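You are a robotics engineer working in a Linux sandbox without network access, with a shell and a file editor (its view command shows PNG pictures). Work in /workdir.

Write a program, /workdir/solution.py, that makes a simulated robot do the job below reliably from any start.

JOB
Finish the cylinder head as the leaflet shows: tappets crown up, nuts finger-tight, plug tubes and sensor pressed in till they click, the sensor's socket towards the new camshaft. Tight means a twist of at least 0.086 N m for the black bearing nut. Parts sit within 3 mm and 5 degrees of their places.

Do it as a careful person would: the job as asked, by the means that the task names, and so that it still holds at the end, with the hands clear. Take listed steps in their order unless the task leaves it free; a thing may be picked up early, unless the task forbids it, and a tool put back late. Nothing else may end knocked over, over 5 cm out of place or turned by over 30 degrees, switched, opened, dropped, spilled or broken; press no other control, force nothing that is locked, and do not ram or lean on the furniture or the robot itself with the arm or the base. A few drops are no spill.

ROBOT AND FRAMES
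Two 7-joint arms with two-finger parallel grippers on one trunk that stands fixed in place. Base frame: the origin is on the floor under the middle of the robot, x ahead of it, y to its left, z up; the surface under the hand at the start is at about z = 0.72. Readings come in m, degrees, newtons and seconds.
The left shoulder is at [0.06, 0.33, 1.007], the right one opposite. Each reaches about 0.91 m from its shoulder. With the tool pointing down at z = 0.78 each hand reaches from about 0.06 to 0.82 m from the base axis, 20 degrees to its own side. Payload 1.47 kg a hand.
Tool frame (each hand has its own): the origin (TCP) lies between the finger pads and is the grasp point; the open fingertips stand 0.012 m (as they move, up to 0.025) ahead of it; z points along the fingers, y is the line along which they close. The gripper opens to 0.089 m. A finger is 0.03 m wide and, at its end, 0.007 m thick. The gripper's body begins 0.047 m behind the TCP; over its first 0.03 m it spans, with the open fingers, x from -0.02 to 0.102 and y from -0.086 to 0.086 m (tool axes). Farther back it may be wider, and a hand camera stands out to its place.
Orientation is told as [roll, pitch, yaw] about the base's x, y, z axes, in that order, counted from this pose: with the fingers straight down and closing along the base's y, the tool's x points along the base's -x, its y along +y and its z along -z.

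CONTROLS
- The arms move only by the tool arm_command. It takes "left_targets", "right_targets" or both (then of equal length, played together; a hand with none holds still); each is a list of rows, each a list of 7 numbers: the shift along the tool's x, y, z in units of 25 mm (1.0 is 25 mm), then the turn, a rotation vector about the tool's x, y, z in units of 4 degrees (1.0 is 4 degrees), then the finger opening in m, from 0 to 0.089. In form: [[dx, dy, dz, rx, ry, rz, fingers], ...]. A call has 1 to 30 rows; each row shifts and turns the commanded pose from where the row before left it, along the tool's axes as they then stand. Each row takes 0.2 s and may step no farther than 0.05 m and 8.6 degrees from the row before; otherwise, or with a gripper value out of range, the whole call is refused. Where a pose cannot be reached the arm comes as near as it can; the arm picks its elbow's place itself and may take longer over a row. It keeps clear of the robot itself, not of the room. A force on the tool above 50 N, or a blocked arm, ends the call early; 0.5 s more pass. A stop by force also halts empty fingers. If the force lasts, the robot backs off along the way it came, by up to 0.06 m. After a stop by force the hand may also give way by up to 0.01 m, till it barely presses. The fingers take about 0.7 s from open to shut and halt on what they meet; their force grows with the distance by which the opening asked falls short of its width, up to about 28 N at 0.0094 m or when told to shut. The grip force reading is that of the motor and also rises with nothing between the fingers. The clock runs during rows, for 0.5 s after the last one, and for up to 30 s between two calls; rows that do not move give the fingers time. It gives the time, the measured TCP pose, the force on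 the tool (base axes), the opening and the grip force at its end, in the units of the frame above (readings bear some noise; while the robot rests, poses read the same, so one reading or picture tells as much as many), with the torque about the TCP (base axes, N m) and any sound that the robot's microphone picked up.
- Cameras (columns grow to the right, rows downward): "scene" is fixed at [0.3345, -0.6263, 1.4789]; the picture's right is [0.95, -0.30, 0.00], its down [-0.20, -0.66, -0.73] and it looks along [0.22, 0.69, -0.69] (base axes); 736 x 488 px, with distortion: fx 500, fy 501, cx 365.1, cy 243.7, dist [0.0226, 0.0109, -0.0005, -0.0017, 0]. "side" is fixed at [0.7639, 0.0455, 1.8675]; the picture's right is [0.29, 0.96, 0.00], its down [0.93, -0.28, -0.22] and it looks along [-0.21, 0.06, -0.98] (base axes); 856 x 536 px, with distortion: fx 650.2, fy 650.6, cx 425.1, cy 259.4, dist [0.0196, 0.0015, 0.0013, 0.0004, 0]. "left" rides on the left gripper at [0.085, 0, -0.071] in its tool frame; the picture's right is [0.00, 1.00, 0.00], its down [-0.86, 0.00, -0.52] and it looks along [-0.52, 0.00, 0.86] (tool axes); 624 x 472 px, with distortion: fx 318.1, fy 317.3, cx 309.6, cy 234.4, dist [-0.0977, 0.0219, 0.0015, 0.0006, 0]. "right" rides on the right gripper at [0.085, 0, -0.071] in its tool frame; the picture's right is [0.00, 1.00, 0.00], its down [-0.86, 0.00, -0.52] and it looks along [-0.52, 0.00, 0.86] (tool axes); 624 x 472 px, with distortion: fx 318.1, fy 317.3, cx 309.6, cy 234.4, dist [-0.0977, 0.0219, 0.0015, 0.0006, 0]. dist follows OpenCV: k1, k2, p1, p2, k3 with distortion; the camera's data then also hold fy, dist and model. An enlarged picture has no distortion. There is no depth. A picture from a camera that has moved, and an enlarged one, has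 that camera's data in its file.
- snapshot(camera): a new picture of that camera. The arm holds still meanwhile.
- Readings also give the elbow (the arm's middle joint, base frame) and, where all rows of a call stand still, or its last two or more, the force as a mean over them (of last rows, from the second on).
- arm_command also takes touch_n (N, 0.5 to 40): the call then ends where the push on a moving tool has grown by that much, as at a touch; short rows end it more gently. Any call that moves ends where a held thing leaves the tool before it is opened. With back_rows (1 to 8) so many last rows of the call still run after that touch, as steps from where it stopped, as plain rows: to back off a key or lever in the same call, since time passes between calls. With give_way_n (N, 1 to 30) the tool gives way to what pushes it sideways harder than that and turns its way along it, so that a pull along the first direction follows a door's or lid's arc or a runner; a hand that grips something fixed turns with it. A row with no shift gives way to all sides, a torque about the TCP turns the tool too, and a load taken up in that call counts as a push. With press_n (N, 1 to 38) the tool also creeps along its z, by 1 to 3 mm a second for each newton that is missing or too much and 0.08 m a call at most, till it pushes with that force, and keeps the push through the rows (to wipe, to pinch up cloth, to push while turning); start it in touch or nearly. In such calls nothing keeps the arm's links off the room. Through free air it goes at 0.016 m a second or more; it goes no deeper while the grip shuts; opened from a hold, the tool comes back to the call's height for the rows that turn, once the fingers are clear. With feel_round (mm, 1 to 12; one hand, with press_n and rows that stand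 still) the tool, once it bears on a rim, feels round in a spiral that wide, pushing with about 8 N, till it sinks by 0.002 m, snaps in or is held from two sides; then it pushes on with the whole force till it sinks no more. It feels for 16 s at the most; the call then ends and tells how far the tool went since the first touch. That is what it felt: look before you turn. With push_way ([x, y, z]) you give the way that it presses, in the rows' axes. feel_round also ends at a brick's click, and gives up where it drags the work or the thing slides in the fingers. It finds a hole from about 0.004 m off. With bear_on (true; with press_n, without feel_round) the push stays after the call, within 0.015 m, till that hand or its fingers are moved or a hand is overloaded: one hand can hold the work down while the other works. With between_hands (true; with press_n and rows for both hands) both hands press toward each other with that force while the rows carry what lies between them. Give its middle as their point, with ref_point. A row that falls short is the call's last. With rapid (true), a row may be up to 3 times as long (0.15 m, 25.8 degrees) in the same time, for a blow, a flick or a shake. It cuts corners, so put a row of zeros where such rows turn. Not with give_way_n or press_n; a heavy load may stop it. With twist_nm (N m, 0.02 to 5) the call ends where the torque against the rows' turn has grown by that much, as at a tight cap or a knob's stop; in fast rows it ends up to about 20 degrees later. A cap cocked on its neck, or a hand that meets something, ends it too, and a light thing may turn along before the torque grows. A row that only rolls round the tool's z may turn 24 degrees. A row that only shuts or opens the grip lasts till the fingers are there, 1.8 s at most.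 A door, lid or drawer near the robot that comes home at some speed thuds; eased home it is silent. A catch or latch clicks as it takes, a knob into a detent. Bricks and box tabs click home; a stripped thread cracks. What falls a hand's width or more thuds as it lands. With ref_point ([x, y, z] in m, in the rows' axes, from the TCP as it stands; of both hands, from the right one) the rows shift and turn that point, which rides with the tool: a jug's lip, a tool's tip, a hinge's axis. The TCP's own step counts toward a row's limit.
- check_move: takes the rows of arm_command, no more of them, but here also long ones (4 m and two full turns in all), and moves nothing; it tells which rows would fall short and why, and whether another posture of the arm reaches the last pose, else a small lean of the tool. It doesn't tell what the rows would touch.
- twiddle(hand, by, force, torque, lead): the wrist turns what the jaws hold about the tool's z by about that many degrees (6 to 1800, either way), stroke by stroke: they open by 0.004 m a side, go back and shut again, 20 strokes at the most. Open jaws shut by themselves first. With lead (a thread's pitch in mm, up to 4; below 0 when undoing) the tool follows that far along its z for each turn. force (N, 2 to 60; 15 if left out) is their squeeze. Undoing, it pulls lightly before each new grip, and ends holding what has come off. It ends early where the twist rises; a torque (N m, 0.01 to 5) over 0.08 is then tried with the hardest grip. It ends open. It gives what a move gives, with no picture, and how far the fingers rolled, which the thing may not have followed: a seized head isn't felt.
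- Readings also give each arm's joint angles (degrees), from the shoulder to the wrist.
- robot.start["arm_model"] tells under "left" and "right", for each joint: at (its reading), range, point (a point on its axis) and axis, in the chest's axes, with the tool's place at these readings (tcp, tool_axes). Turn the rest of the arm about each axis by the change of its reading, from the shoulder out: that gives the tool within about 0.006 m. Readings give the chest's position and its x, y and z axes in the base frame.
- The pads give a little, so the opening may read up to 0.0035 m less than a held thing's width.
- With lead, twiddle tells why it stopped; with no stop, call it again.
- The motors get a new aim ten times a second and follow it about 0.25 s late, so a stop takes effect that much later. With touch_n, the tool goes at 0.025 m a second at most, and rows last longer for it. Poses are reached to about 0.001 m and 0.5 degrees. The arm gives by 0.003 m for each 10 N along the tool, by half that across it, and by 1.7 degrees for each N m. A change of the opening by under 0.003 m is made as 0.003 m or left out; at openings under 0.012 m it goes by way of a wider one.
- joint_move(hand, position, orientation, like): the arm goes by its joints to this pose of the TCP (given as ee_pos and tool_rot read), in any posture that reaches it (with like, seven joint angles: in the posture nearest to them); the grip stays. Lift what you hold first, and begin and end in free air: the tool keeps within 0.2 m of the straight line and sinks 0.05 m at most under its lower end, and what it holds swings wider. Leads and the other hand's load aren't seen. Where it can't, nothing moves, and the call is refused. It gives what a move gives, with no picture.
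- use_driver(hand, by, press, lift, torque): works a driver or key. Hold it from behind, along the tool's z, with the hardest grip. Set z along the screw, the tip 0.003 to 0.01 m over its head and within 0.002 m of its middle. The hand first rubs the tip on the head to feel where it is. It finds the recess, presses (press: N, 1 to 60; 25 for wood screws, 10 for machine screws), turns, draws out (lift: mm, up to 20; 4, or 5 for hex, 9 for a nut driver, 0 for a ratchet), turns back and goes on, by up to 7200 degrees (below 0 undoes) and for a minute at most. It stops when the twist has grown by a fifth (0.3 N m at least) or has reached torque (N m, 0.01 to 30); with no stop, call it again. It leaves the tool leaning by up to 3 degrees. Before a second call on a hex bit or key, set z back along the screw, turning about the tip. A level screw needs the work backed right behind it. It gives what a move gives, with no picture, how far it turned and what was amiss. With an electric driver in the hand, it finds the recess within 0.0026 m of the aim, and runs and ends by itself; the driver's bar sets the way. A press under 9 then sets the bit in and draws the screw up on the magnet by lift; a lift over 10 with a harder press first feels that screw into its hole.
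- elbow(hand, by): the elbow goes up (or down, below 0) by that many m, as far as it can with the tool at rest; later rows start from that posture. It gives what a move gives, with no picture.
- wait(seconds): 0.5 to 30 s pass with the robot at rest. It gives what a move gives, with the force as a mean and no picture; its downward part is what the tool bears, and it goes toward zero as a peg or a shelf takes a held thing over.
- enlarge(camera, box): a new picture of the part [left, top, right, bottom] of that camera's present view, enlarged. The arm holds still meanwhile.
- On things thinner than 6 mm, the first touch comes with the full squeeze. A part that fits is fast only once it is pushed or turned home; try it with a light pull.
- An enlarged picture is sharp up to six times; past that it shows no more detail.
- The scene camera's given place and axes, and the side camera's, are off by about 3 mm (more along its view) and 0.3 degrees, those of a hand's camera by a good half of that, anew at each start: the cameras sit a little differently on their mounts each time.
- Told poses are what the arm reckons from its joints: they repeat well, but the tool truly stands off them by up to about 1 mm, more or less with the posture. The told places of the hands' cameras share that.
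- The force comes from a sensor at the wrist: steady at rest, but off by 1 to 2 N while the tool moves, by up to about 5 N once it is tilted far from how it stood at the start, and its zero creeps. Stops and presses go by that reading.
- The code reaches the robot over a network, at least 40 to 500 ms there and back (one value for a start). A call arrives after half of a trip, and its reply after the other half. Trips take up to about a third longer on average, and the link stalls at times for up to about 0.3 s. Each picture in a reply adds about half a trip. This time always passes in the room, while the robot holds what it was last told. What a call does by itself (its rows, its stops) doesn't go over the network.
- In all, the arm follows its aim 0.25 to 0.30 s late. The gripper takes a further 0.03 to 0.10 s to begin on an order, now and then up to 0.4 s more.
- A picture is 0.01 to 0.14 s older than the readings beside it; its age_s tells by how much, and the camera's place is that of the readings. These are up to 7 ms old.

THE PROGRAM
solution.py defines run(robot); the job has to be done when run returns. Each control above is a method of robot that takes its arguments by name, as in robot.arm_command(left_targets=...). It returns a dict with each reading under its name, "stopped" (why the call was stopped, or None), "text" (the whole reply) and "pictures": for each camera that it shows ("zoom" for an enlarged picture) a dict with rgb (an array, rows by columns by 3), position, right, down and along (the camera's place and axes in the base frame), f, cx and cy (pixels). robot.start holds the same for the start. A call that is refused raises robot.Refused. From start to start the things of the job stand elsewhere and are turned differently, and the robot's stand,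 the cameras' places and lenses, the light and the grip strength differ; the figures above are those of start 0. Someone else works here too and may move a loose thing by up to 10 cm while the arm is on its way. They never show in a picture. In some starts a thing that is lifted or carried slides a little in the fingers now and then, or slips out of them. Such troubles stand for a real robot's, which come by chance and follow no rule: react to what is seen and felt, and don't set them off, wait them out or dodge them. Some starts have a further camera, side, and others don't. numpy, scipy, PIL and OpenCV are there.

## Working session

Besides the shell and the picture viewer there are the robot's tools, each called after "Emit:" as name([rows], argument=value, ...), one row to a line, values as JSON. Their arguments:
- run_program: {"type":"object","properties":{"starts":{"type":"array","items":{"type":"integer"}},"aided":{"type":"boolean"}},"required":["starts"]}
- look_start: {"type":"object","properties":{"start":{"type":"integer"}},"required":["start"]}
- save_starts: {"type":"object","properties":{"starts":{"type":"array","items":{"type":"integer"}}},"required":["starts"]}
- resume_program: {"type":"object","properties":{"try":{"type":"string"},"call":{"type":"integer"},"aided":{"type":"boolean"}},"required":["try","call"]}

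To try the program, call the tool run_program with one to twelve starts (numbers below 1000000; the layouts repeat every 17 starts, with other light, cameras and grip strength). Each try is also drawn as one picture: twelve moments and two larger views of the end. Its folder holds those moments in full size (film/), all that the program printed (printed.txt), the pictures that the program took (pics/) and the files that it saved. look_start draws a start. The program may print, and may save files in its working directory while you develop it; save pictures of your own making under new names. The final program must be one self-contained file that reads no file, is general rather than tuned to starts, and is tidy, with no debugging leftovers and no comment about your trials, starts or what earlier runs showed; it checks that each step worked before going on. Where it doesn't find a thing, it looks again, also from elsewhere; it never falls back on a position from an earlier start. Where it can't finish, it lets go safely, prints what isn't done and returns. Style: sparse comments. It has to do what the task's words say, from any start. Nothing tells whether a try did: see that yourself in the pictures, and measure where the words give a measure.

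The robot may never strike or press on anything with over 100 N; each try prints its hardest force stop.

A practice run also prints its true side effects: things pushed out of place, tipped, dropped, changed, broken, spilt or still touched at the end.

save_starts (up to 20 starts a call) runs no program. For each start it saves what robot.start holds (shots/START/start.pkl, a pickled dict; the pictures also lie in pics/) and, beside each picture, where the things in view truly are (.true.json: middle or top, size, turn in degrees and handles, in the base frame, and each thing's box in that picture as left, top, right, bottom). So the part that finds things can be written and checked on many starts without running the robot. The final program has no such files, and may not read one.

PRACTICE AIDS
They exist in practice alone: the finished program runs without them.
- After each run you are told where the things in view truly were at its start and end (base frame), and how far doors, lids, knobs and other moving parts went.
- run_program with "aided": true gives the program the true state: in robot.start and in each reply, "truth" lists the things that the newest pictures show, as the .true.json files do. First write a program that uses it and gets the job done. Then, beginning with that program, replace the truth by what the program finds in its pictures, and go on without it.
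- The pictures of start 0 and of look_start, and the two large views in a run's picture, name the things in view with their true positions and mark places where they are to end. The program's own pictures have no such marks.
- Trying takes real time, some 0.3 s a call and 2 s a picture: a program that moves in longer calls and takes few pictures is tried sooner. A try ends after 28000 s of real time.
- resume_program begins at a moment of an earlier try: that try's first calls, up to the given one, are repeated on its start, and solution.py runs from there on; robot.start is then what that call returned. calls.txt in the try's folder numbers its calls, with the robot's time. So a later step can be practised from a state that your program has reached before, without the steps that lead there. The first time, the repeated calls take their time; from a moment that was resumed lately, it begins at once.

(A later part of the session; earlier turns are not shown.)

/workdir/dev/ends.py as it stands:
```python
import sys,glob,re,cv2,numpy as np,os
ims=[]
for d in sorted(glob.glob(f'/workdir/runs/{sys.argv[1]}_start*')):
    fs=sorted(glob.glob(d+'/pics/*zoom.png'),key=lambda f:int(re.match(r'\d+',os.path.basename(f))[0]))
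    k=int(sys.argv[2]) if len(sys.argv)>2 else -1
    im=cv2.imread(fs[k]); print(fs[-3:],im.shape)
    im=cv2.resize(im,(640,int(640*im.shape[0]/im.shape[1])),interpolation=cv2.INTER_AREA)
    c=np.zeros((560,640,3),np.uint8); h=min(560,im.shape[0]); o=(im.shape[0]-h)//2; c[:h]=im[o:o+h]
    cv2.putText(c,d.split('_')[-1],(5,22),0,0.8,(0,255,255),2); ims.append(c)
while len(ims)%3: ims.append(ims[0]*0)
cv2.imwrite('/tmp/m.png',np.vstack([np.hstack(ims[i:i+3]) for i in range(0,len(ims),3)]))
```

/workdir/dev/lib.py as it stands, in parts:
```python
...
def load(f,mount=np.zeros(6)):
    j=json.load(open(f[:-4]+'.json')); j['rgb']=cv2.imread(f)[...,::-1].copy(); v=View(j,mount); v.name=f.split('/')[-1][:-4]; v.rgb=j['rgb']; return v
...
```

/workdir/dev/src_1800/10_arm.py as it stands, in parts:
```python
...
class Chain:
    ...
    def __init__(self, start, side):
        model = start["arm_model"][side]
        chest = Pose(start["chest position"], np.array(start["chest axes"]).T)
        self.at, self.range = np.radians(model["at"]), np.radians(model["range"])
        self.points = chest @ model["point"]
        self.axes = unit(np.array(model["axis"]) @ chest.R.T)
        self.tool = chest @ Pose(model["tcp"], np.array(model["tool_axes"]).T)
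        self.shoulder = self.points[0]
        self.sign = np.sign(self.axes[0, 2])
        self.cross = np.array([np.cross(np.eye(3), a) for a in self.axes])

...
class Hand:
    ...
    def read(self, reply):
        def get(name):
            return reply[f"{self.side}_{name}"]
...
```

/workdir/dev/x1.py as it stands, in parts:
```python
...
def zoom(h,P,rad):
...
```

View /tmp/m.png

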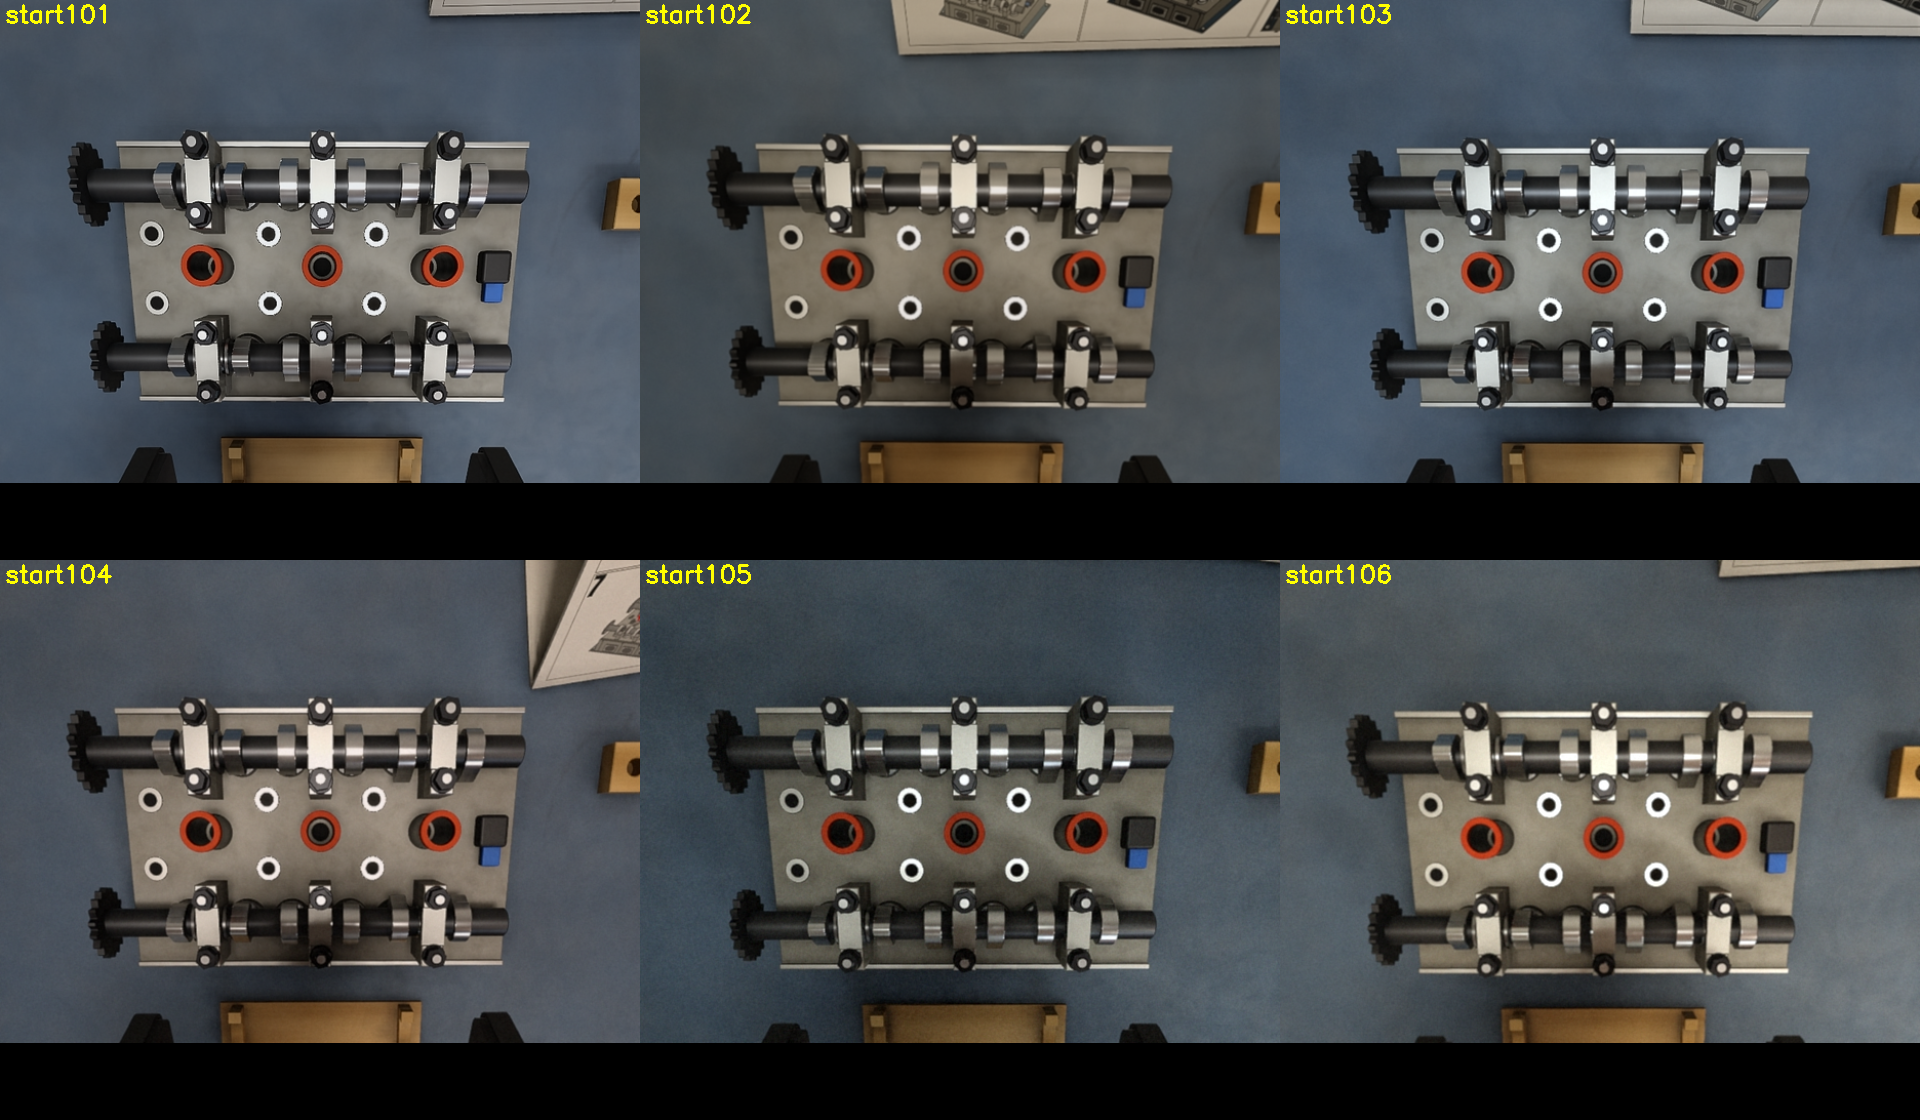

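Emit:
run_program(starts=[107,108,109,110,111,112])

```text
start 107: the program ran to its end; ended at 2373 s after 944 calls; force stops 0; side effects: none; picture: runs/043_start107/film.png
truly, at the start (base frame, m): bucket tappet middle [0.617, 0.19, 0.732], turned -87.0 degrees; bucket tappet middle [0.383, 0.204, 0.732], turned 64.0 degrees; bucket tappet middle [0.569, 0.195, 0.732], turned -92.0 degrees; bucket tappet middle [0.337, 0.145, 0.732], turned 7.0 degrees; bucket tappet middle [0.716, 0.111, 0.732], turned 175.0 degrees; bucket tappet middle [0.405, 0.144, 0.732], turned 104.0 degrees; inlet camshaft middle [0.327, -0.089, 0.75], turned -90.0 degrees; bearing cap middle [0.672, -0.066, 0.73], turned 53.0 degrees; bearing cap middle [0.658, -0.19, 0.73], turned -35.0 degrees; bearing cap middle [0.373, -0.319, 0.73], turned 55.0 degrees; black bearing nut middle [0.437, -0.439, 0.725], turned 137.0 degrees; black bearing nut middle [0.393, -0.494, 0.725], turned -169.0 degrees; plug tube middle [0.64, 0.336, 0.733], turned -39.0 degrees; black bearing nut middle [0.472, -0.32, 0.725], turned 75.0 degrees; black bearing nut middle [0.372, -0.428, 0.725], turned 41.0 degrees; plug tube middle [0.639, 0.038, 0.733], turned -154.0 degrees
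truly, at the end (base frame, m): bucket tappet middle [0.448, -0.044, 0.788], turned -68.0 degrees; bucket tappet middle [0.448, -0.125, 0.788], turned -168.0 degrees; bucket tappet middle [0.448, -0.079, 0.788], turned 145.0 degrees; bucket tappet middle [0.448, -0.161, 0.788], turned 67.0 degrees; bucket tappet middle [0.448, 0.003, 0.788], turned -171.0 degrees; bucket tappet middle [0.448, -0.207, 0.788], turned 166.0 degrees; inlet camshaft middle [0.448, -0.09, 0.815], turned -90.0 degrees; bearing cap middle [0.448, -0.02, 0.826], turned 90.0 degrees; bearing cap middle [0.448, -0.101, 0.826], turned 90.0 degrees; bearing cap middle [0.448, -0.183, 0.826], turned -90.0 degrees; black bearing nut middle [0.469, -0.184, 0.841], turned -104.0 degrees; black bearing nut middle [0.427, -0.102, 0.841], turned 76.0 degrees; plug tube middle [0.515, -0.02, 0.808], turned -76.0 degrees; black bearing nut middle [0.427, -0.184, 0.841], turned -105.0 degrees; black bearing nut middle [0.427, -0.02, 0.841], turned -104.0 degrees; plug tube middle [0.515, -0.184, 0.808], turned -165.0 degrees

start 108: the program ran to its end; ended at 2608 s after 1035 calls; force stops 0; side effects: none; picture: runs/043_start108/film.png
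truly, at the start (base frame, m): bucket tappet middle [0.736, 0.058, 0.732], turned -99.0 degrees; bucket tappet middle [0.468, 0.122, 0.732], turned 23.0 degrees; bucket tappet middle [0.774, 0.005, 0.732], turned 28.0 degrees; bucket tappet middle [0.538, 0.186, 0.732], turned -138.0 degrees; bucket tappet middle [0.391, 0.357, 0.732], turned 96.0 degrees; bucket tappet middle [0.606, 0.264, 0.732], turned -79.0 degrees; inlet camshaft middle [0.287, 0.008, 0.74], turned 87.0 degrees; bearing cap middle [0.47, -0.346, 0.73], turned -88.0 degrees; bearing cap middle [0.607, -0.329, 0.73], turned 10.0 degrees; bearing cap middle [0.603, -0.47, 0.73], turned -62.0 degrees; black bearing nut middle [0.382, -0.201, 0.725], turned 173.0 degrees; black bearing nut middle [0.543, -0.526, 0.725], turned 2.0 degrees; plug tube middle [0.639, -0.066, 0.733], turned -119.0 degrees; black bearing nut middle [0.504, -0.503, 0.725], turned 153.0 degrees; black bearing nut middle [0.513, -0.409, 0.725], turned 0.0 degrees; plug tube middle [0.369, 0.12, 0.733], turned 32.0 degrees
truly, at the end (base frame, m): bucket tappet middle [0.448, -0.043, 0.788], turned -130.0 degrees; bucket tappet middle [0.448, -0.207, 0.788], turned 129.0 degrees; bucket tappet middle [0.448, 0.003, 0.788], turned -36.0 degrees; bucket tappet middle [0.448, -0.161, 0.788], turned -3.0 degrees; bucket tappet middle [0.448, -0.079, 0.788], turned 104.0 degrees; bucket tappet middle [0.448, -0.125, 0.788], turned -68.0 degrees; inlet camshaft middle [0.448, -0.089, 0.815], turned -90.0 degrees; bearing cap middle [0.448, -0.184, 0.826], turned 90.0 degrees; bearing cap middle [0.448, -0.02, 0.826], turned 90.0 degrees; bearing cap middle [0.448, -0.102, 0.826], turned 90.0 degrees; black bearing nut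 middle [0.469, -0.02, 0.841], turned -46.0 degrees; black bearing nut middle [0.469, -0.102, 0.841], turned 135.0 degrees; plug tube middle [0.515, -0.102, 0.808], turned 135.0 degrees; black bearing nut middle [0.427, -0.102, 0.841], turned -44.0 degrees; black bearing nut middle [0.469, -0.184, 0.841], turned 134.0 degrees; plug tube middle [0.515, -0.184, 0.808], turned 61.0 degrees
Trying again: the fingers did not close well on the tappet.
Trying again: the fingers met something at the nut.

start 109: the program ran to its end; ended at 3635 s after 1419 calls; force stops 0; side effects: none; picture: runs/043_start109/film.png
truly, at the start (base frame, m): bucket tappet middle [0.695, 0.264, 0.732], turned -108.0 degrees; bucket tappet middle [0.482, 0.432, 0.732], turned 1.0 degrees; bucket tappet middle [0.501, 0.532, 0.732], turned 16.0 degrees; bucket tappet middle [0.375, 0.517, 0.732], turned -23.0 degrees; bucket tappet middle [0.676, 0.115, 0.732], turned 60.0 degrees; bucket tappet middle [0.669, 0.371, 0.732], turned 25.0 degrees; inlet camshaft middle [0.327, 0.111, 0.75], turned -90.0 degrees; bearing cap middle [0.439, -0.22, 0.73], turned -153.0 degrees; bearing cap middle [0.551, -0.344, 0.73], turned -14.0 degrees; bearing cap middle [0.659, -0.138, 0.73], turned 6.0 degrees; black bearing nut middle [0.608, -0.104, 0.725], turned 178.0 degrees; black bearing nut middle [0.268, 0.16, 0.725], turned 55.0 degrees; plug tube middle [0.316, 0.422, 0.733], turned 166.0 degrees; black bearing nut middle [0.399, -0.099, 0.725], turned 130.0 degrees; black bearing nut middle [0.348, -0.129, 0.725], turned 148.0 degrees; plug tube middle [0.703, 0.441, 0.733], turned 136.0 degrees
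truly, at the end (base frame, m): bucket tappet middle [0.448, 0.203, 0.788], turned 170.0 degrees; bucket tappet middle [0.448, 0.039, 0.788], turned 55.0 degrees; bucket tappet middle [0.448, -0.007, 0.788], turned 105.0 degrees; bucket tappet middle [0.448, 0.12, 0.788], turned 180.0 degrees; bucket tappet middle [0.448, 0.157, 0.788], turned -78.0 degrees; bucket tappet middle [0.448, 0.075, 0.788], turned -162.0 degrees; inlet camshaft middle [0.448, 0.111, 0.815], turned -90.0 degrees; bearing cap middle [0.448, 0.016, 0.826], turned -90.0 degrees; bearing cap middle [0.448, 0.18, 0.826], turned 90.0 degrees; bearing cap middle [0.448, 0.098, 0.826], turned 90.0 degrees; black bearing nut middle [0.469, 0.016, 0.841], turned -48.0 degrees; black bearing nut middle [0.427, 0.098, 0.841], turned 120.0 degrees; plug tube middle [0.515, 0.016, 0.808], turned 168.0 degrees; black bearing nut middle [0.469, 0.18, 0.841], turned -165.0 degrees; black bearing nut middle [0.427, 0.016, 0.841], turned -45.0 degrees; plug tube middle [0.515, 0.18, 0.808], turned -31.0 degrees
Trying again: a tappet slipped out of the fingers.
Trying again: the fingers did not close well on the tappet.
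Trying again: a tappet slipped out of the fingers.
Trying again: a tappet slipped out of the fingers.
Trying again: a tappet slipped out of the fingers.
Trying again: a tappet slipped out of the fingers.
Trying again: the tappet is not where it was.
Trying again: the tappet is not where it was.
Trying again: a tappet slipped out of the fingers.
Trying again: a nut slipped out of the fingers.

start 110: the program ran to its end; ended at 2759 s after 1097 calls; force stops 0; side effects: none; picture: runs/043_start110/film.png
truly, at the start (base frame, m): bucket tappet middle [0.732, 0.276, 0.732], turned -4.0 degrees; bucket tappet middle [0.392, 0.25, 0.732], turned 52.0 degrees; bucket tappet middle [0.602, 0.26, 0.732], turned 70.0 degrees; bucket tappet middle [0.539, 0.306, 0.732], turned 180.0 degrees; bucket tappet middle [0.808, 0.214, 0.732], turned 105.0 degrees; bucket tappet middle [0.488, 0.25, 0.732], turned 81.0 degrees; inlet camshaft middle [0.427, 0.011, 0.75], turned -90.0 degrees; bearing cap middle [0.597, -0.381, 0.73], turned 71.0 degrees; bearing cap middle [0.449, -0.394, 0.73], turned -176.0 degrees; bearing cap middle [0.495, -0.361, 0.73], turned -172.0 degrees; black bearing nut middle [0.742, -0.129, 0.725], turned -95.0 degrees; black bearing nut middle [0.637, -0.213, 0.725], turned -121.0 degrees; plug tube middle [0.522, 0.189, 0.733], turned 88.0 degrees; black bearing nut middle [0.454, -0.224, 0.725], turned -127.0 degrees; black bearing nut middle [0.599, -0.205, 0.725], turned -105.0 degrees; plug tube middle [0.626, 0.328, 0.733], turned -177.0 degrees
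truly, at the end (base frame, m): bucket tappet middle [0.548, 0.057, 0.788], turned -97.0 degrees; bucket tappet middle [0.548, -0.107, 0.788], turned 169.0 degrees; bucket tappet middle [0.548, -0.025, 0.788], turned 134.0 degrees; bucket tappet middle [0.548, 0.021, 0.788], turned 7.0 degrees; bucket tappet middle [0.548, 0.103, 0.788], turned 1.0 degrees; bucket tappet middle [0.548, -0.061, 0.788], turned 147.0 degrees; inlet camshaft middle [0.548, 0.011, 0.815], turned -90.0 degrees; bearing cap middle [0.548, -0.002, 0.826], turned 90.0 degrees; bearing cap middle [0.548, 0.08, 0.826], turned -90.0 degrees; bearing cap middle [0.548, -0.083, 0.826], turned -90.0 degrees; black bearing nut middle [0.569, 0.08, 0.841], turned 14.0 degrees; black bearing nut middle [0.569, -0.084, 0.841], turned 14.0 degrees; plug tube middle [0.615, -0.002, 0.808], turned -76.0 degrees; black bearing nut middle [0.527, -0.002, 0.841], turned 76.0 degrees; black bearing nut middle [0.527, -0.084, 0.841], turned 75.0 degrees; plug tube middle [0.615, -0.084, 0.808], turned 77.0 degrees
Trying again: a tappet slipped out of the fingers.
Trying again: the fingers did not close well on the tappet.
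Trying again: the plug tube is not where it was.
Trying again: a plug tube slipped out of the fingers.
Trying again: a plug tube slipped out of the fingers.

start 111: the program ran to its end; ended at 2846 s after 944 calls; force stops 0; side effects: none; picture: runs/043_start111/film.png
truly, at the start (base frame, m): bucket tappet middle [0.318, 0.13, 0.732], turned 180.0 degrees; bucket tappet middle [0.72, 0.146, 0.732], turned 86.0 degrees; bucket tappet middle [0.441, 0.045, 0.732], turned -176.0 degrees; bucket tappet middle [0.517, 0.364, 0.732], turned -24.0 degrees; bucket tappet middle [0.772, 0.342, 0.732], turned -131.0 degrees; bucket tappet middle [0.658, 0.34, 0.732], turned 126.0 degrees; inlet camshaft middle [0.377, 0.061, 0.75], turned -90.0 degrees; bearing cap middle [0.428, -0.443, 0.73], turned 126.0 degrees; bearing cap middle [0.526, -0.233, 0.73], turned 72.0 degrees; bearing cap middle [0.429, -0.282, 0.73], turned 20.0 degrees; black bearing nut middle [0.565, -0.284, 0.725], turned -62.0 degrees; black bearing nut middle [0.587, -0.167, 0.725], turned 73.0 degrees; plug tube middle [0.822, 0.138, 0.733], turned 54.0 degrees; black bearing nut middle [0.479, -0.351, 0.725], turned -150.0 degrees; black bearing nut middle [0.38, -0.264, 0.725], turned -165.0 degrees; plug tube middle [0.474, 0.286, 0.733], turned 2.0 degrees
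truly, at the end (base frame, m): bucket tappet middle [0.498, -0.057, 0.788], turned -61.0 degrees; bucket tappet middle [0.498, -0.011, 0.788], turned -71.0 degrees; bucket tappet middle [0.498, 0.153, 0.788], turned 94.0 degrees; bucket tappet middle [0.498, 0.025, 0.788], turned 53.0 degrees; bucket tappet middle [0.498, 0.107, 0.788], turned -22.0 degrees; bucket tappet middle [0.498, 0.071, 0.788], turned 7.0 degrees; inlet camshaft middle [0.498, 0.061, 0.815], turned -90.0 degrees; bearing cap middle [0.498, 0.131, 0.826], turned -90.0 degrees; bearing cap middle [0.498, -0.033, 0.826], turned 90.0 degrees; bearing cap middle [0.498, 0.049, 0.826], turned 90.0 degrees; black bearing nut middle [0.519, 0.048, 0.841], turned 77.0 degrees; black bearing nut middle [0.477, -0.034, 0.841], turned -163.0 degrees; plug tube middle [0.565, 0.13, 0.808], turned -15.0 degrees; black bearing nut middle [0.519, 0.13, 0.841], turned 14.0 degrees; black bearing nut middle [0.477, 0.13, 0.841], turned -46.0 degrees; plug tube middle [0.565, -0.034, 0.808], turned 149.0 degrees
Trying again: the fingers did not close well on the tappet.

start 112: the program ran to its end; ended at 2626 s after 1012 calls; force stops 0; side effects: none; picture: runs/043_start112/film.png
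truly, at the start (base frame, m): bucket tappet middle [0.566, 0.397, 0.732], turned 75.0 degrees; bucket tappet middle [0.877, 0.171, 0.732], turned -43.0 degrees; bucket tappet middle [0.493, 0.346, 0.732], turned -151.0 degrees; bucket tappet middle [0.541, 0.513, 0.732], turned 160.0 degrees; bucket tappet middle [0.803, 0.119, 0.732], turned 52.0 degrees; bucket tappet middle [0.573, 0.286, 0.732], turned -87.0 degrees; inlet camshaft middle [0.427, 0.061, 0.75], turned -90.0 degrees; bearing cap middle [0.488, -0.13, 0.73], turned 164.0 degrees; bearing cap middle [0.478, -0.425, 0.73], turned 94.0 degrees; bearing cap middle [0.442, -0.14, 0.73], turned 167.0 degrees; black bearing nut middle [0.402, -0.253, 0.725], turned -53.0 degrees; black bearing nut middle [0.692, -0.178, 0.725], turned -75.0 degrees; plug tube middle [0.367, 0.223, 0.733], turned 96.0 degrees; black bearing nut middle [0.563, -0.293, 0.725], turned 152.0 degrees; black bearing nut middle [0.389, -0.189, 0.725], turned 51.0 degrees; plug tube middle [0.649, 0.366, 0.733], turned 49.0 degrees
truly, at the end (base frame, m): bucket tappet middle [0.549, 0.025, 0.788], turned 135.0 degrees; bucket tappet middle [0.548, 0.153, 0.788], turned -42.0 degrees; bucket tappet middle [0.548, -0.011, 0.788], turned 31.0 degrees; bucket tappet middle [0.548, 0.071, 0.788], turned 32.0 degrees; bucket tappet middle [0.548, 0.107, 0.788], turned -15.0 degrees; bucket tappet middle [0.548, -0.057, 0.788], turned -28.0 degrees; inlet camshaft middle [0.548, 0.061, 0.815], turned -90.0 degrees; bearing cap middle [0.548, 0.13, 0.826], turned 90.0 degrees; bearing cap middle [0.548, 0.048, 0.826], turned -90.0 degrees; bearing cap middle [0.548, -0.034, 0.826], turned -90.0 degrees; black bearing nut middle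 [0.527, 0.048, 0.841], turned 134.0 degrees; black bearing nut middle [0.569, -0.034, 0.841], turned -47.0 degrees; plug tube middle [0.615, -0.034, 0.808], turned -177.0 degrees; black bearing nut middle [0.569, 0.048, 0.841], turned -48.0 degrees; black bearing nut middle [0.527, -0.034, 0.841], turned -105.0 degrees; plug tube middle [0.615, 0.13, 0.808], turned 163.0 degrees
```

```bash
cd /workdir; rm -f /tmp/m.png; python3 dev/ends.py 043 | cut -c1-220
```

```text
['/workdir/runs/043_start107/pics/980_zoom.png', '/workdir/runs/043_start107/pics/999_zoom.png', '/workdir/runs/043_start107/pics/1005_zoom.png'] (471, 624, 3)
['/workdir/runs/043_start108/pics/1073_zoom.png', '/workdir/runs/043_start108/pics/1092_zoom.png', '/workdir/runs/043_start108/pics/1098_zoom.png'] (471, 624, 3)
['/workdir/runs/043_start109/pics/1469_zoom.png', '/workdir/runs/043_start109/pics/1490_zoom.png', '/workdir/runs/043_start109/pics/1492_zoom.png'] (471, 624, 3)
['/workdir/runs/043_start110/pics/1137_zoom.png', '/workdir/runs/043_start110/pics/1159_zoom.png', '/workdir/runs/043_start110/pics/1161_zoom.png'] (471, 624, 3)
['/workdir/runs/043_start111/pics/989_zoom.png', '/workdir/runs/043_start111/pics/1007_zoom.png', '/workdir/runs/043_start111/pics/1009_zoom.png'] (471, 624, 3)
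['/workdir/runs/043_start112/pics/1053_zoom.png', '/workdir/runs/043_start112/pics/1074_zoom.png', '/workdir/runs/043_start112/pics/1076_zoom.png'] (471, 624, 3)
```

View /tmp/m.png

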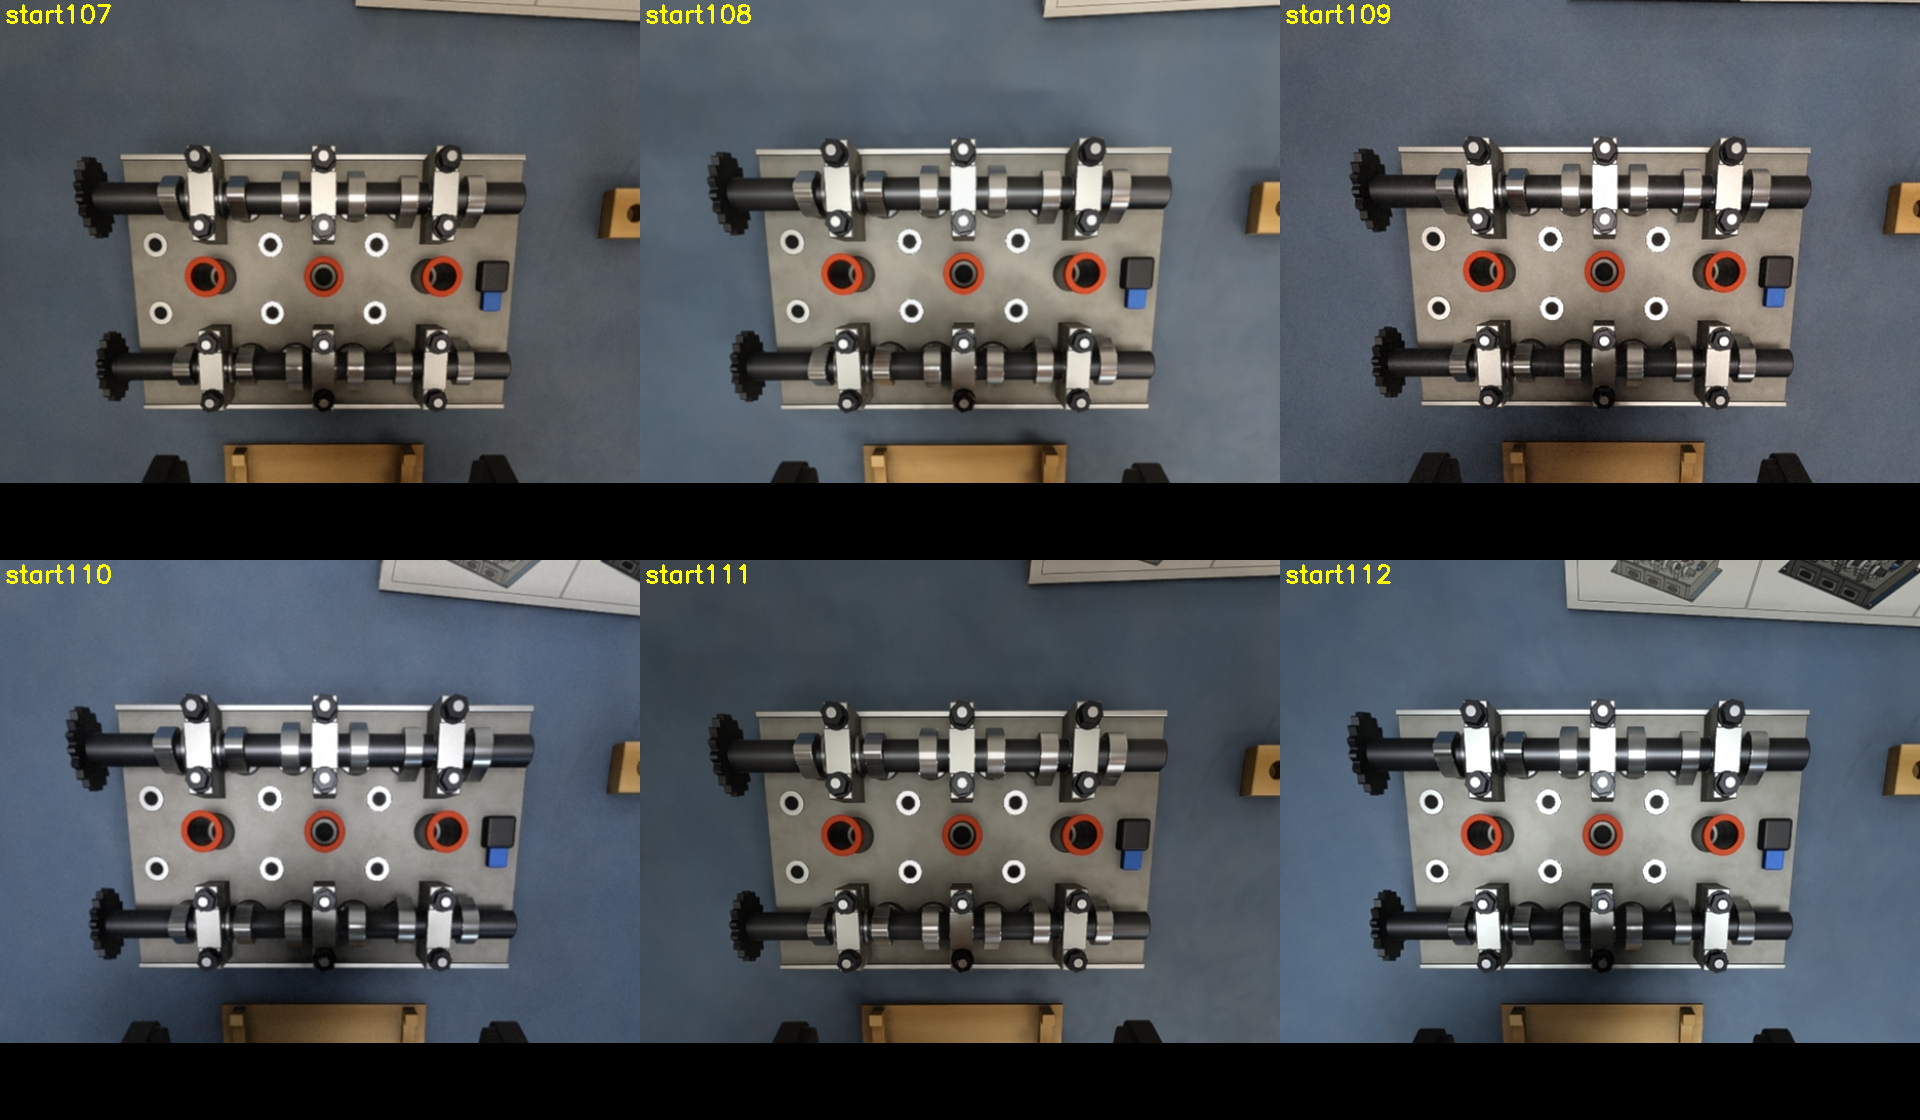

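```bash
cd /workdir && cat src/25_kinds.py; grep -n "TIGHT\b.*=\|FIRST_TURN.*=" src/*.py | head -3
```

```text
PITCH, THREAD, FIRST_TURN, TIGHT = 1.25, 0.0075, 120, 0.125
LEANS = sorted({*range(0, 360, 15), *[a + b for a in range(0, 360, 90) for b in (-7, 7)]})


def is_red(c):
    return (c[..., 0] > 1.7 * c[..., 1] + 6) & (c[..., 0] > 1.7 * c[..., 2] + 6)


def is_blue(c):
    return (c[..., 2] > 1.9 * c[..., 0] + 6) & (c[..., 2] > 1.3 * c[..., 1])


def is_wood(c):
    return (c[..., 0] > 1.25 * c[..., 2] + 4) & (c[..., 1] > 1.1 * c[..., 2]) & ~is_red(c)


def rest(height, *turns):
    """How a part lies on the bench: the height of its origin in mm and the turns that lay it down."""
    R = np.eye(3)
    for axis, degrees in turns:
        R = rot(axis, degrees) @ R
    return Pose([0, 0, BENCH + height * MM], R)


def grasps(middle, closing, approach, width, face, leans=LEANS, shifts=(0, -4, 4, -8, 8), enough=14, least=4,
           share=0.0, past=9, spare=()):
    """Ways to take two faces (half sizes, mm) between the pads, but not the spots to spare."""
    axes = np.array([np.cross(closing, approach), closing, approach]).T
    spots = np.array([(x, 0, z) for x in np.arange(-face[0], face[0] + 0.1) for z in np.arange(-face[1], face[1] + 0.1)])
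    rows = []
    for lean in leans:
        turn = rot(Y, lean)
        (x, _, z), (spare_x, _, spare_z) = (spots @ turn).T, (np.reshape(spare, (-1, 3)) @ turn).T
        for shift, depth in itertools.product(shifts, np.arange(z.min() + 4, min(z.min() + 36, z.max() + past), 1.5)):
            covered = (np.abs(x - shift) < 14.5) & (z < depth) & (z > depth - 28)
            span = norm(np.ptp(spots[covered], axis=0)) if covered.any() else 0
            if span >= least and covered.mean() >= share and not np.any((np.abs(spare_x - shift) < 15.5) & (spare_z < depth)):
                off_middle = norm(spots[covered].mean(0)) + norm(vec(x[covered].mean() - shift, z[covered].mean() - depth + 9))
                tip = vec(shift, 0, depth - tip_reach(width * MM) / MM)
                rows.append((vec(*middle) * MM + axes @ turn @ tip * MM, axes @ turn, width * MM,
                             6 * (1 - min(span / enough, 1)) + 0.06 * off_middle + 0.05 * abs(shift)))
    return rows


class Grasps:
    """Tool poses in a part's frame, with their widths and costs."""

    def __init__(self, rows):
        p, R, self.widths, self.costs = map(np.array, zip(*rows))
        self.poses, self.rows = Pose(p, R), rows


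def clear_of_camshaft(rows):
    return [row for row in rows if CAM_SHAPE.gap(placed(hand_balls(row[2] + 0.006, row[2]), Pose(*row[:2])[None]))[0] > 0.001]


def lobe_grasps(roll, sign):
    """By the lobe at the camshaft's centre of mass."""
    closing, approach, nose = rot(Y, roll) @ X, rot(Y, roll) @ -Z, rot(Y, -210) @ (14 * X)
    out = max(14.7, 7.5 + abs(nose @ closing))
    down = nose @ approach * (out > 14.7)
    middle = 23 * Y + np.sign(nose @ closing) * (out - 14.7) / 2 * closing + down / 2 * approach
    rows = grasps(middle, sign * closing, approach, round(14.7 + out), (6, abs(down) / 2 + 3), (0, -15, 15), (-4, 4), 30, 11)
    enough = max(0, down) + 4  # short of the nose, the pads roll the shaft
    return [(p, R, width, cost + 0.3 * abs(down) + 1.5 * max(0, enough - (p + tip_reach(width) * R[:, 2]) @ approach / MM))
            for p, R, width, cost in rows[::2 if abs(down) > 8 else 1]]


def drag_grasps(pose):
    """By the shaft or the sprocket, for drawing a camshaft that lies at this pose along the bench."""
    rows, across = [], unit(np.cross(Y, pose.R[2]))
    for sign, roll in itertools.product((1, -1), (0, -7, 7, -14, 14, -20, 20)):
        closing, approach = rot(Y, roll) @ across, rot(Y, roll) @ np.cross(Y, across)
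        for y, width in ((-128, 22), (-82, 24), (0, 24), (134, 22)):
            rows += grasps(y * Y, sign * closing, approach, width, (8, 0), range(-50, 51, 10), (0, -8, 8), 16, 5)
    for sign, roll in itertools.product((1, -1), range(-60, 61, 10)):
        approach = rot(Y, roll) @ np.cross(Y, across)
        rows += grasps(161.5 * Y - 19 * approach, sign * Y, approach, 7, (6, 6), (0,), (0,), 16, 12)
    return Grasps(clear_of_camshaft([row for row in rows if (pose @ (row[0] + row[1][:, 2] * tip_reach(row[2])))[2] > BENCH]))


def pinches(kind, pose):
    """Plain grips from above across a part that lies at this pose, however askew or hemmed in."""
    rows, solid = [], np.vstack(kind.shape.solids)
    for yaw, bearing, lean in itertools.product(range(0, 360, 10), range(-50, 51, 25), (0, 5, 8, 11, 15, 21, 30)):
        axes = pose.R.T @ rot(rot(Z, bearing) @ -Y, lean) @ tool_axes(yaw)
        corners = solid @ axes
        one, other = [corners[across > across.max() - 0.0045].mean(0) for across in (corners[:, 1], -corners[:, 1])]
        width = 0.002 * np.ceil(np.ptp(corners[:, 1]) / 0.002)
        skew, middle = norm((one - other)[::2]) / width, (one + other) / 2
        middle[1], top = corners[:, 1].min() + np.ptp(corners[:, 1]) / 2, corners[:, 2].min() - middle[2]
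        rows += [(axes @ (middle + [shift, 0, depth - tip_reach(width)]), axes, width,
                  20 * skew + 100 * abs(shift) - 400 * depth + 0.3 * np.degrees(abs(pose.R[2] @ axes[:, 1])))
                 for shift in (0, -0.005, 0.005, -0.01, 0.01) for depth in (min(0, top + 0.009), 0.003, 0.007)
                 if skew < 0.5 and width < 0.08 and (lean or not bearing)]
    return Grasps(rows)


class Kind:
    """period: after how many degrees about its z the part looks the same (0: always)."""

    def __init__(self, name, shape, rests, period, ways=(), colour=None, drop=0.0):
        self.name, self.shape, self.period, self.colour, self.drop = name, shape, period, colour, drop
        self.rests = self.lies = rests
        corners = np.vstack(shape.solids)
        self.middle, half = (corners.max(0) + corners.min(0)) / 2, np.ptp(corners, axis=0) / 2
        self.radius = norm(corners - self.middle).max()
        thick, long = np.sort(half)[1], np.eye(3)[half.argmax()] * half.max()
        self.balls = np.array([[*(self.middle + s * long * (1 - 0.7 * thick / half.max())), 1.1 * thick]
                               for s in np.linspace(-1, 1, 1 + int(2 * half.max() / thick))])
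        self.alike = self.seatings = Pose(R=rot(Z, np.arange(0, 360, period or 15)))
        self.doubts = Pose(R=rot(Z, (0, -20, 20) if period == 60 else (0,)))
        self.grasps = Grasps(ways) if ways else None

    def askew(self, pose, eye):
        """Poses that one picture might confuse with this one."""
        middle, tilt = pose @ self.middle, min(28, np.degrees(0.008 / self.radius))
        turns = rot(rot(Z, np.arange(0, 360, 60)) @ X, tilt) @ pose.R
        if self.radius > 0.1:
            turns = np.concatenate([turns, pose.R @ rot(Y, np.arange(20, 360, 20))])
        nearer = np.outer((-0.008, 0.006, 0.013, 0.022), unit(eye - middle))
        return [*Pose(middle - turns @ self.middle, turns), *pose.moved(nearer)]

    def looks_right(self, views, pose):
        if self.colour is None:
            return True
        test, points = self.colour[0], pose @ (self.colour[1] * MM)
        return any(np.mean(test(view.colours(points)) & view.shows(points)) > 0.3 for view in views)


TAPPET = Kind("tappet", TAPPET_SHAPE, [rest(0), rest(14, (Y, 90)), rest(24, (X, 180))], 0,
              grasps((0, 0, 12), Y, -Z, 28, (0, 11), enough=10), drop=0.005)
SENSOR = Kind("sensor", SENSOR_SHAPE, [rest(11, (X, 90)), rest(11, (X, -90)), rest(15.3, (X, 180)), rest(12, (Y, 90))], 360,
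              [way for s in (1, -1) for way in grasps((0, 0, 7.6), s * Y, -Z, 22, (10, 6), enough=20)
               + grasps((-7.2, 0, 7.6), s * X, -Z, 38.4, (6, 4))
               + grasps((0, 0, 0.8), s * Z, Y, 29, (4, 4), range(0, 360, 15), (0, -8, 8), 28, share=0.95)],
              (is_blue, brick((-24, -17), (-3, 3), (5, 10))))
CAMSHAFT = Kind("camshaft", CAM_SHAPE, [rest(20.3, (Y, roll), (X, 2.4)) for roll in (0, -120, -150, -180, -210, -240)], 360,
                clear_of_camshaft([way for sign in (1, -1) for roll in range(0, 360, 10) for way in lobe_grasps(roll, sign)]))
CAMSHAFT.seatings = Pose(R=rot(Y, (0, 120, 240)))
CAMSHAFT.lies, SENSOR.lies = [rest(30), *CAMSHAFT.rests], [*SENSOR.rests, rest(20)]
CAP = Kind("bearing cap", CAP_SHAPE, [rest(0), rest(8, (X, 90)), rest(20.1, (X, 180))], 180,
           grasps((0, 0, 10), X, -Z, 60, (7, 9), enough=18) + grasps((0, 0, 10), Y, -Z, 16, (20, 9), enough=30), drop=0.008)
FLANGE = [(x, 0, 5.2) for x in (-5, 0, 5)]
NUT = Kind("nut", NUT_SHAPE, [rest(0), rest(8.2, (Z, 30), (Y, 101)), rest(11.1, (X, 180))], 60,
           grasps((0, 0, 7), Y, -Z, 13, (3, 4), enough=9, spare=FLANGE)
           + [way for roll in (0, 15, 30, 45) for way in
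              grasps((0, 0, 0.7), rot(Z, roll) @ X, -Z, 16.8, (2, 2), [a for a in LEANS if not roll or 59 < a % 180 < 121],
                     (0, -6, 6, -10, 10), 20, share=0.95, past=3.5)], drop=0.02)
TUBE = Kind("plug tube", TUBE_SHAPE, [rest(12.4, (Y, 88.6)), rest(0), rest(64, (X, 180))], 0,
            grasps((0, 0, 34), Y, -Z, 25, (0, 30), enough=20) + grasps((0, 0, 32), Z, -X, 64, (8, 8), (0,)),
            (is_red, ring(12, 61, n=12)))
BLOCK = Kind("block", BLOCK_SHAPE, [rest(0)], 90, colour=(is_wood, ring(14, 20, n=12)))
src/25_kinds.py:3:PITCH, THREAD, FIRST_TURN, TIGHT = 1.25, 0.0075, 120, 0.125
src/60_job.py:212:            rolled = hand.twiddle(by=1080, force=15, torque=TIGHT, lead=float(np.clip(height / MM / 3, 0.05, PITCH)))
```

```bash
cd /workdir && for s in 042_start106 043_start109 043_start107; do echo $s; grep -n twiddle runs/$s/calls.txt | awk '{printf "%s:%s ", $1, $2}' | sed 's/[0-9]*:\([0-9]*\):/\1@/g'; echo; done
```

```text
042_start106
559@1065.2 563@1141.5 564@1152.7 612@1283.8 615@1358.1 616@1369.0 655@1486.6 657@1561.7 658@1572.8 710@1732.8 712@1799.3 713@1810.2 761@1964.5 764@2032.6 765@2043.4 808@2168.0 810@2244.0 811@2254.8 
043_start109
914@1840.8 916@1917.0 917@1928.4 959@2054.0 966@2134.7 967@2146.4 998@2271.6 1000@2347.1 1001@2358.5 1047@2492.2 1049@2568.3 1050@2579.3 1091@2708.0 1093@2783.1 1094@2794.7 1202@3086.3 1204@3160.5 1205@3171.5 
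043_start107
521@877.2 526@954.3 527@965.1 564@1079.4 566@1146.4 567@1157.5 609@1273.5 611@1349.0 612@1359.8 650@1469.8 652@1545.1 653@1556.2 688@1664.9 690@1741.3 691@1752.4 732@1870.9 734@1945.9 735@1956.7 
```

```bash
cd /workdir && cat > dev/crowns.py <<'E'
# montage of the check pictures taken of each seated tappet (centre of picture over a bore)
import sys,glob,re,cv2,json,os,numpy as np
HEADS={101:(.515,.048),102:(.615,.148),103:(.665,.098),104:(.665,-.052),105:(.515,.098),106:(.515,.098),107:(.515,-.102),108:(.515,-.102),109:(.515,.098),110:(.615,-.002),111:(.565,.048),112:(.615,.048)}
exec(os.environ.get('MORE',''))
rows=[]
for s in map(int,sys.argv[1:]):
    d=glob.glob(f'/workdir/runs/04*_start{s}')[0]; hx,hy=HEADS[s]
    fs=sorted(glob.glob(d+'/pics/*zoom.png'),key=lambda f:int(re.match(r'\d+',os.path.basename(f))[0]))
    row=[]
    for by in (-105,-59,-23,23,59,105):
        P=np.array([hx-.067,hy+by*.001,.79]); hits=[]
        for f in fs:
            j=json.load(open(f[:-4]+'.json')); g=lambda k:np.array(j[k]); v=P-g('position'); z=v@g('along')
            if z<=0: continue
            u,w=j['cx']+j['f']*(v@g('right'))/z, j['cy']+j['f']*(v@g('down'))/z
            if abs(u-312)<45 and abs(w-236)<45 and j['f']*.014/z>55: hits.append(f)
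        im=cv2.imread(hits[0]) if hits else np.zeros((471,624,3),np.uint8)
        h,w=im.shape[:2]; im=cv2.resize(im[h//2-170:h//2+170,w//2-170:w//2+170],(160,160),interpolation=cv2.INTER_AREA)
        cv2.putText(im,f"{s}:{os.path.basename(hits[0]).split('_')[0] if hits else '-'}",(2,12),0,0.42,(0,255,255),1); row.append(im)
    rows.append(np.hstack(row))
if len(rows)%2: rows.append(rows[0]*0)
n=len(rows)//2
cv2.imwrite('/tmp/m.png',np.hstack([np.vstack(rows[:n]),np.vstack(rows[n:])]))
E
rm -f /tmp/m.png; cat runs/043_start109/pics/1492_zoom.json | cut -c1-400 | head -30 | tr -d '\n ' | cut -c1-500; echo; python3 dev/crowns.py 101 102 103 104 105 106 107 108 109 110 111 112
```

```text
{"position":[0.5167,0.0995,1.1801],"right":[-0.002,-1.0,0.0047],"down":[-0.9701,0.0031,0.2428],"along":[-0.2428,-0.004,-0.9701],"f":476.7,"cx":313.6,"cy":385.5,"age_s":0.129}
```

View /tmp/m.png

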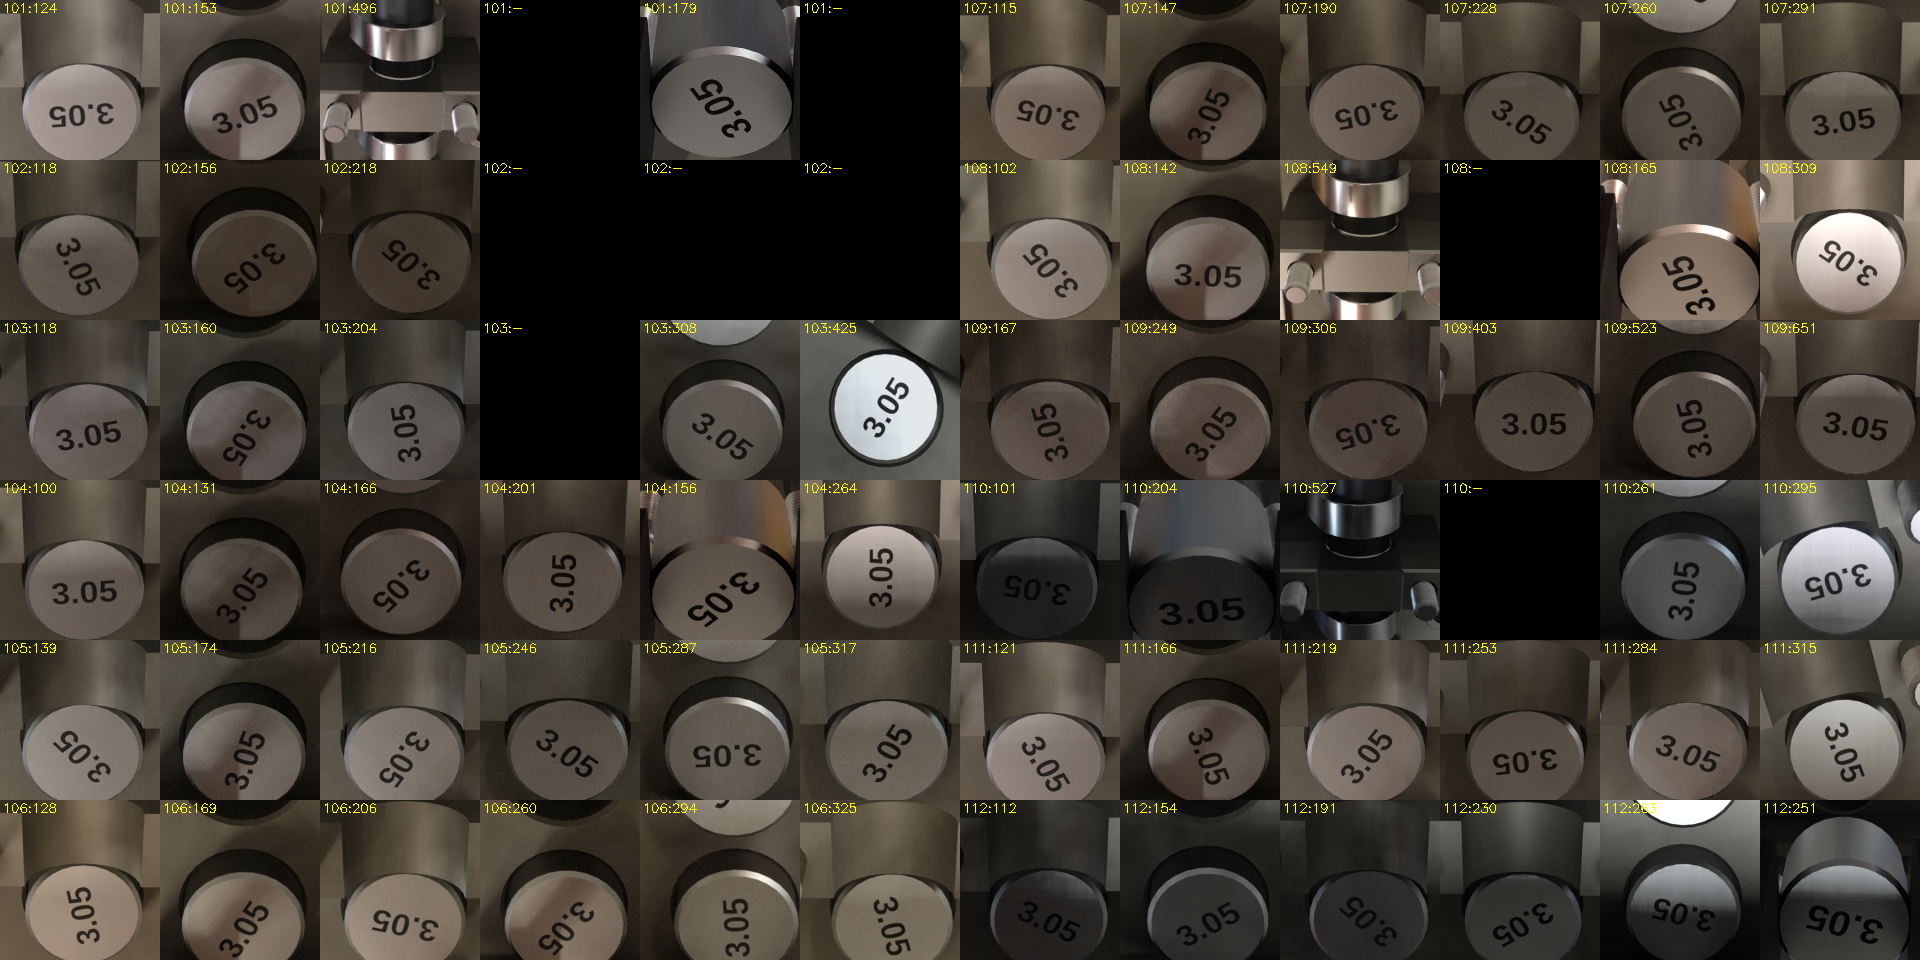

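```bash
cd /workdir && python3 - <<'E'
s=open('dev/crowns.py').read()
s=s.replace("row=[]\n","row=[]; prev=0\n",1) if False else s.replace("    row=[]\n","    row=[]; prev=-1\n")
s=s.replace("for f in fs:","for f in fs[prev+1:]:")
s=s.replace("abs(u-312)<45 and abs(w-236)<45 and j['f']*.014/z>55: hits.append(f)","abs(u-312)<70 and abs(w-236)<90 and 50<j['f']*.014/z<150 and z<0.23: hits.append(f)")
s=s.replace("        im=cv2.imread(hits[0]) if","        prev=fs.index(hits[0]) if hits else prev\n        im=cv2.imread(hits[0]) if")
s=s.replace("h//2-170:h//2+170,w//2-170:w//2+170","h//2-230:h//2+230,w//2-230:w//2+230")
open('dev/crowns.py','w').write(s)
E
rm -f /tmp/m.png; python3 dev/crowns.py 101 102 103 104 108 110 112 109
```

```text
(no output)
```

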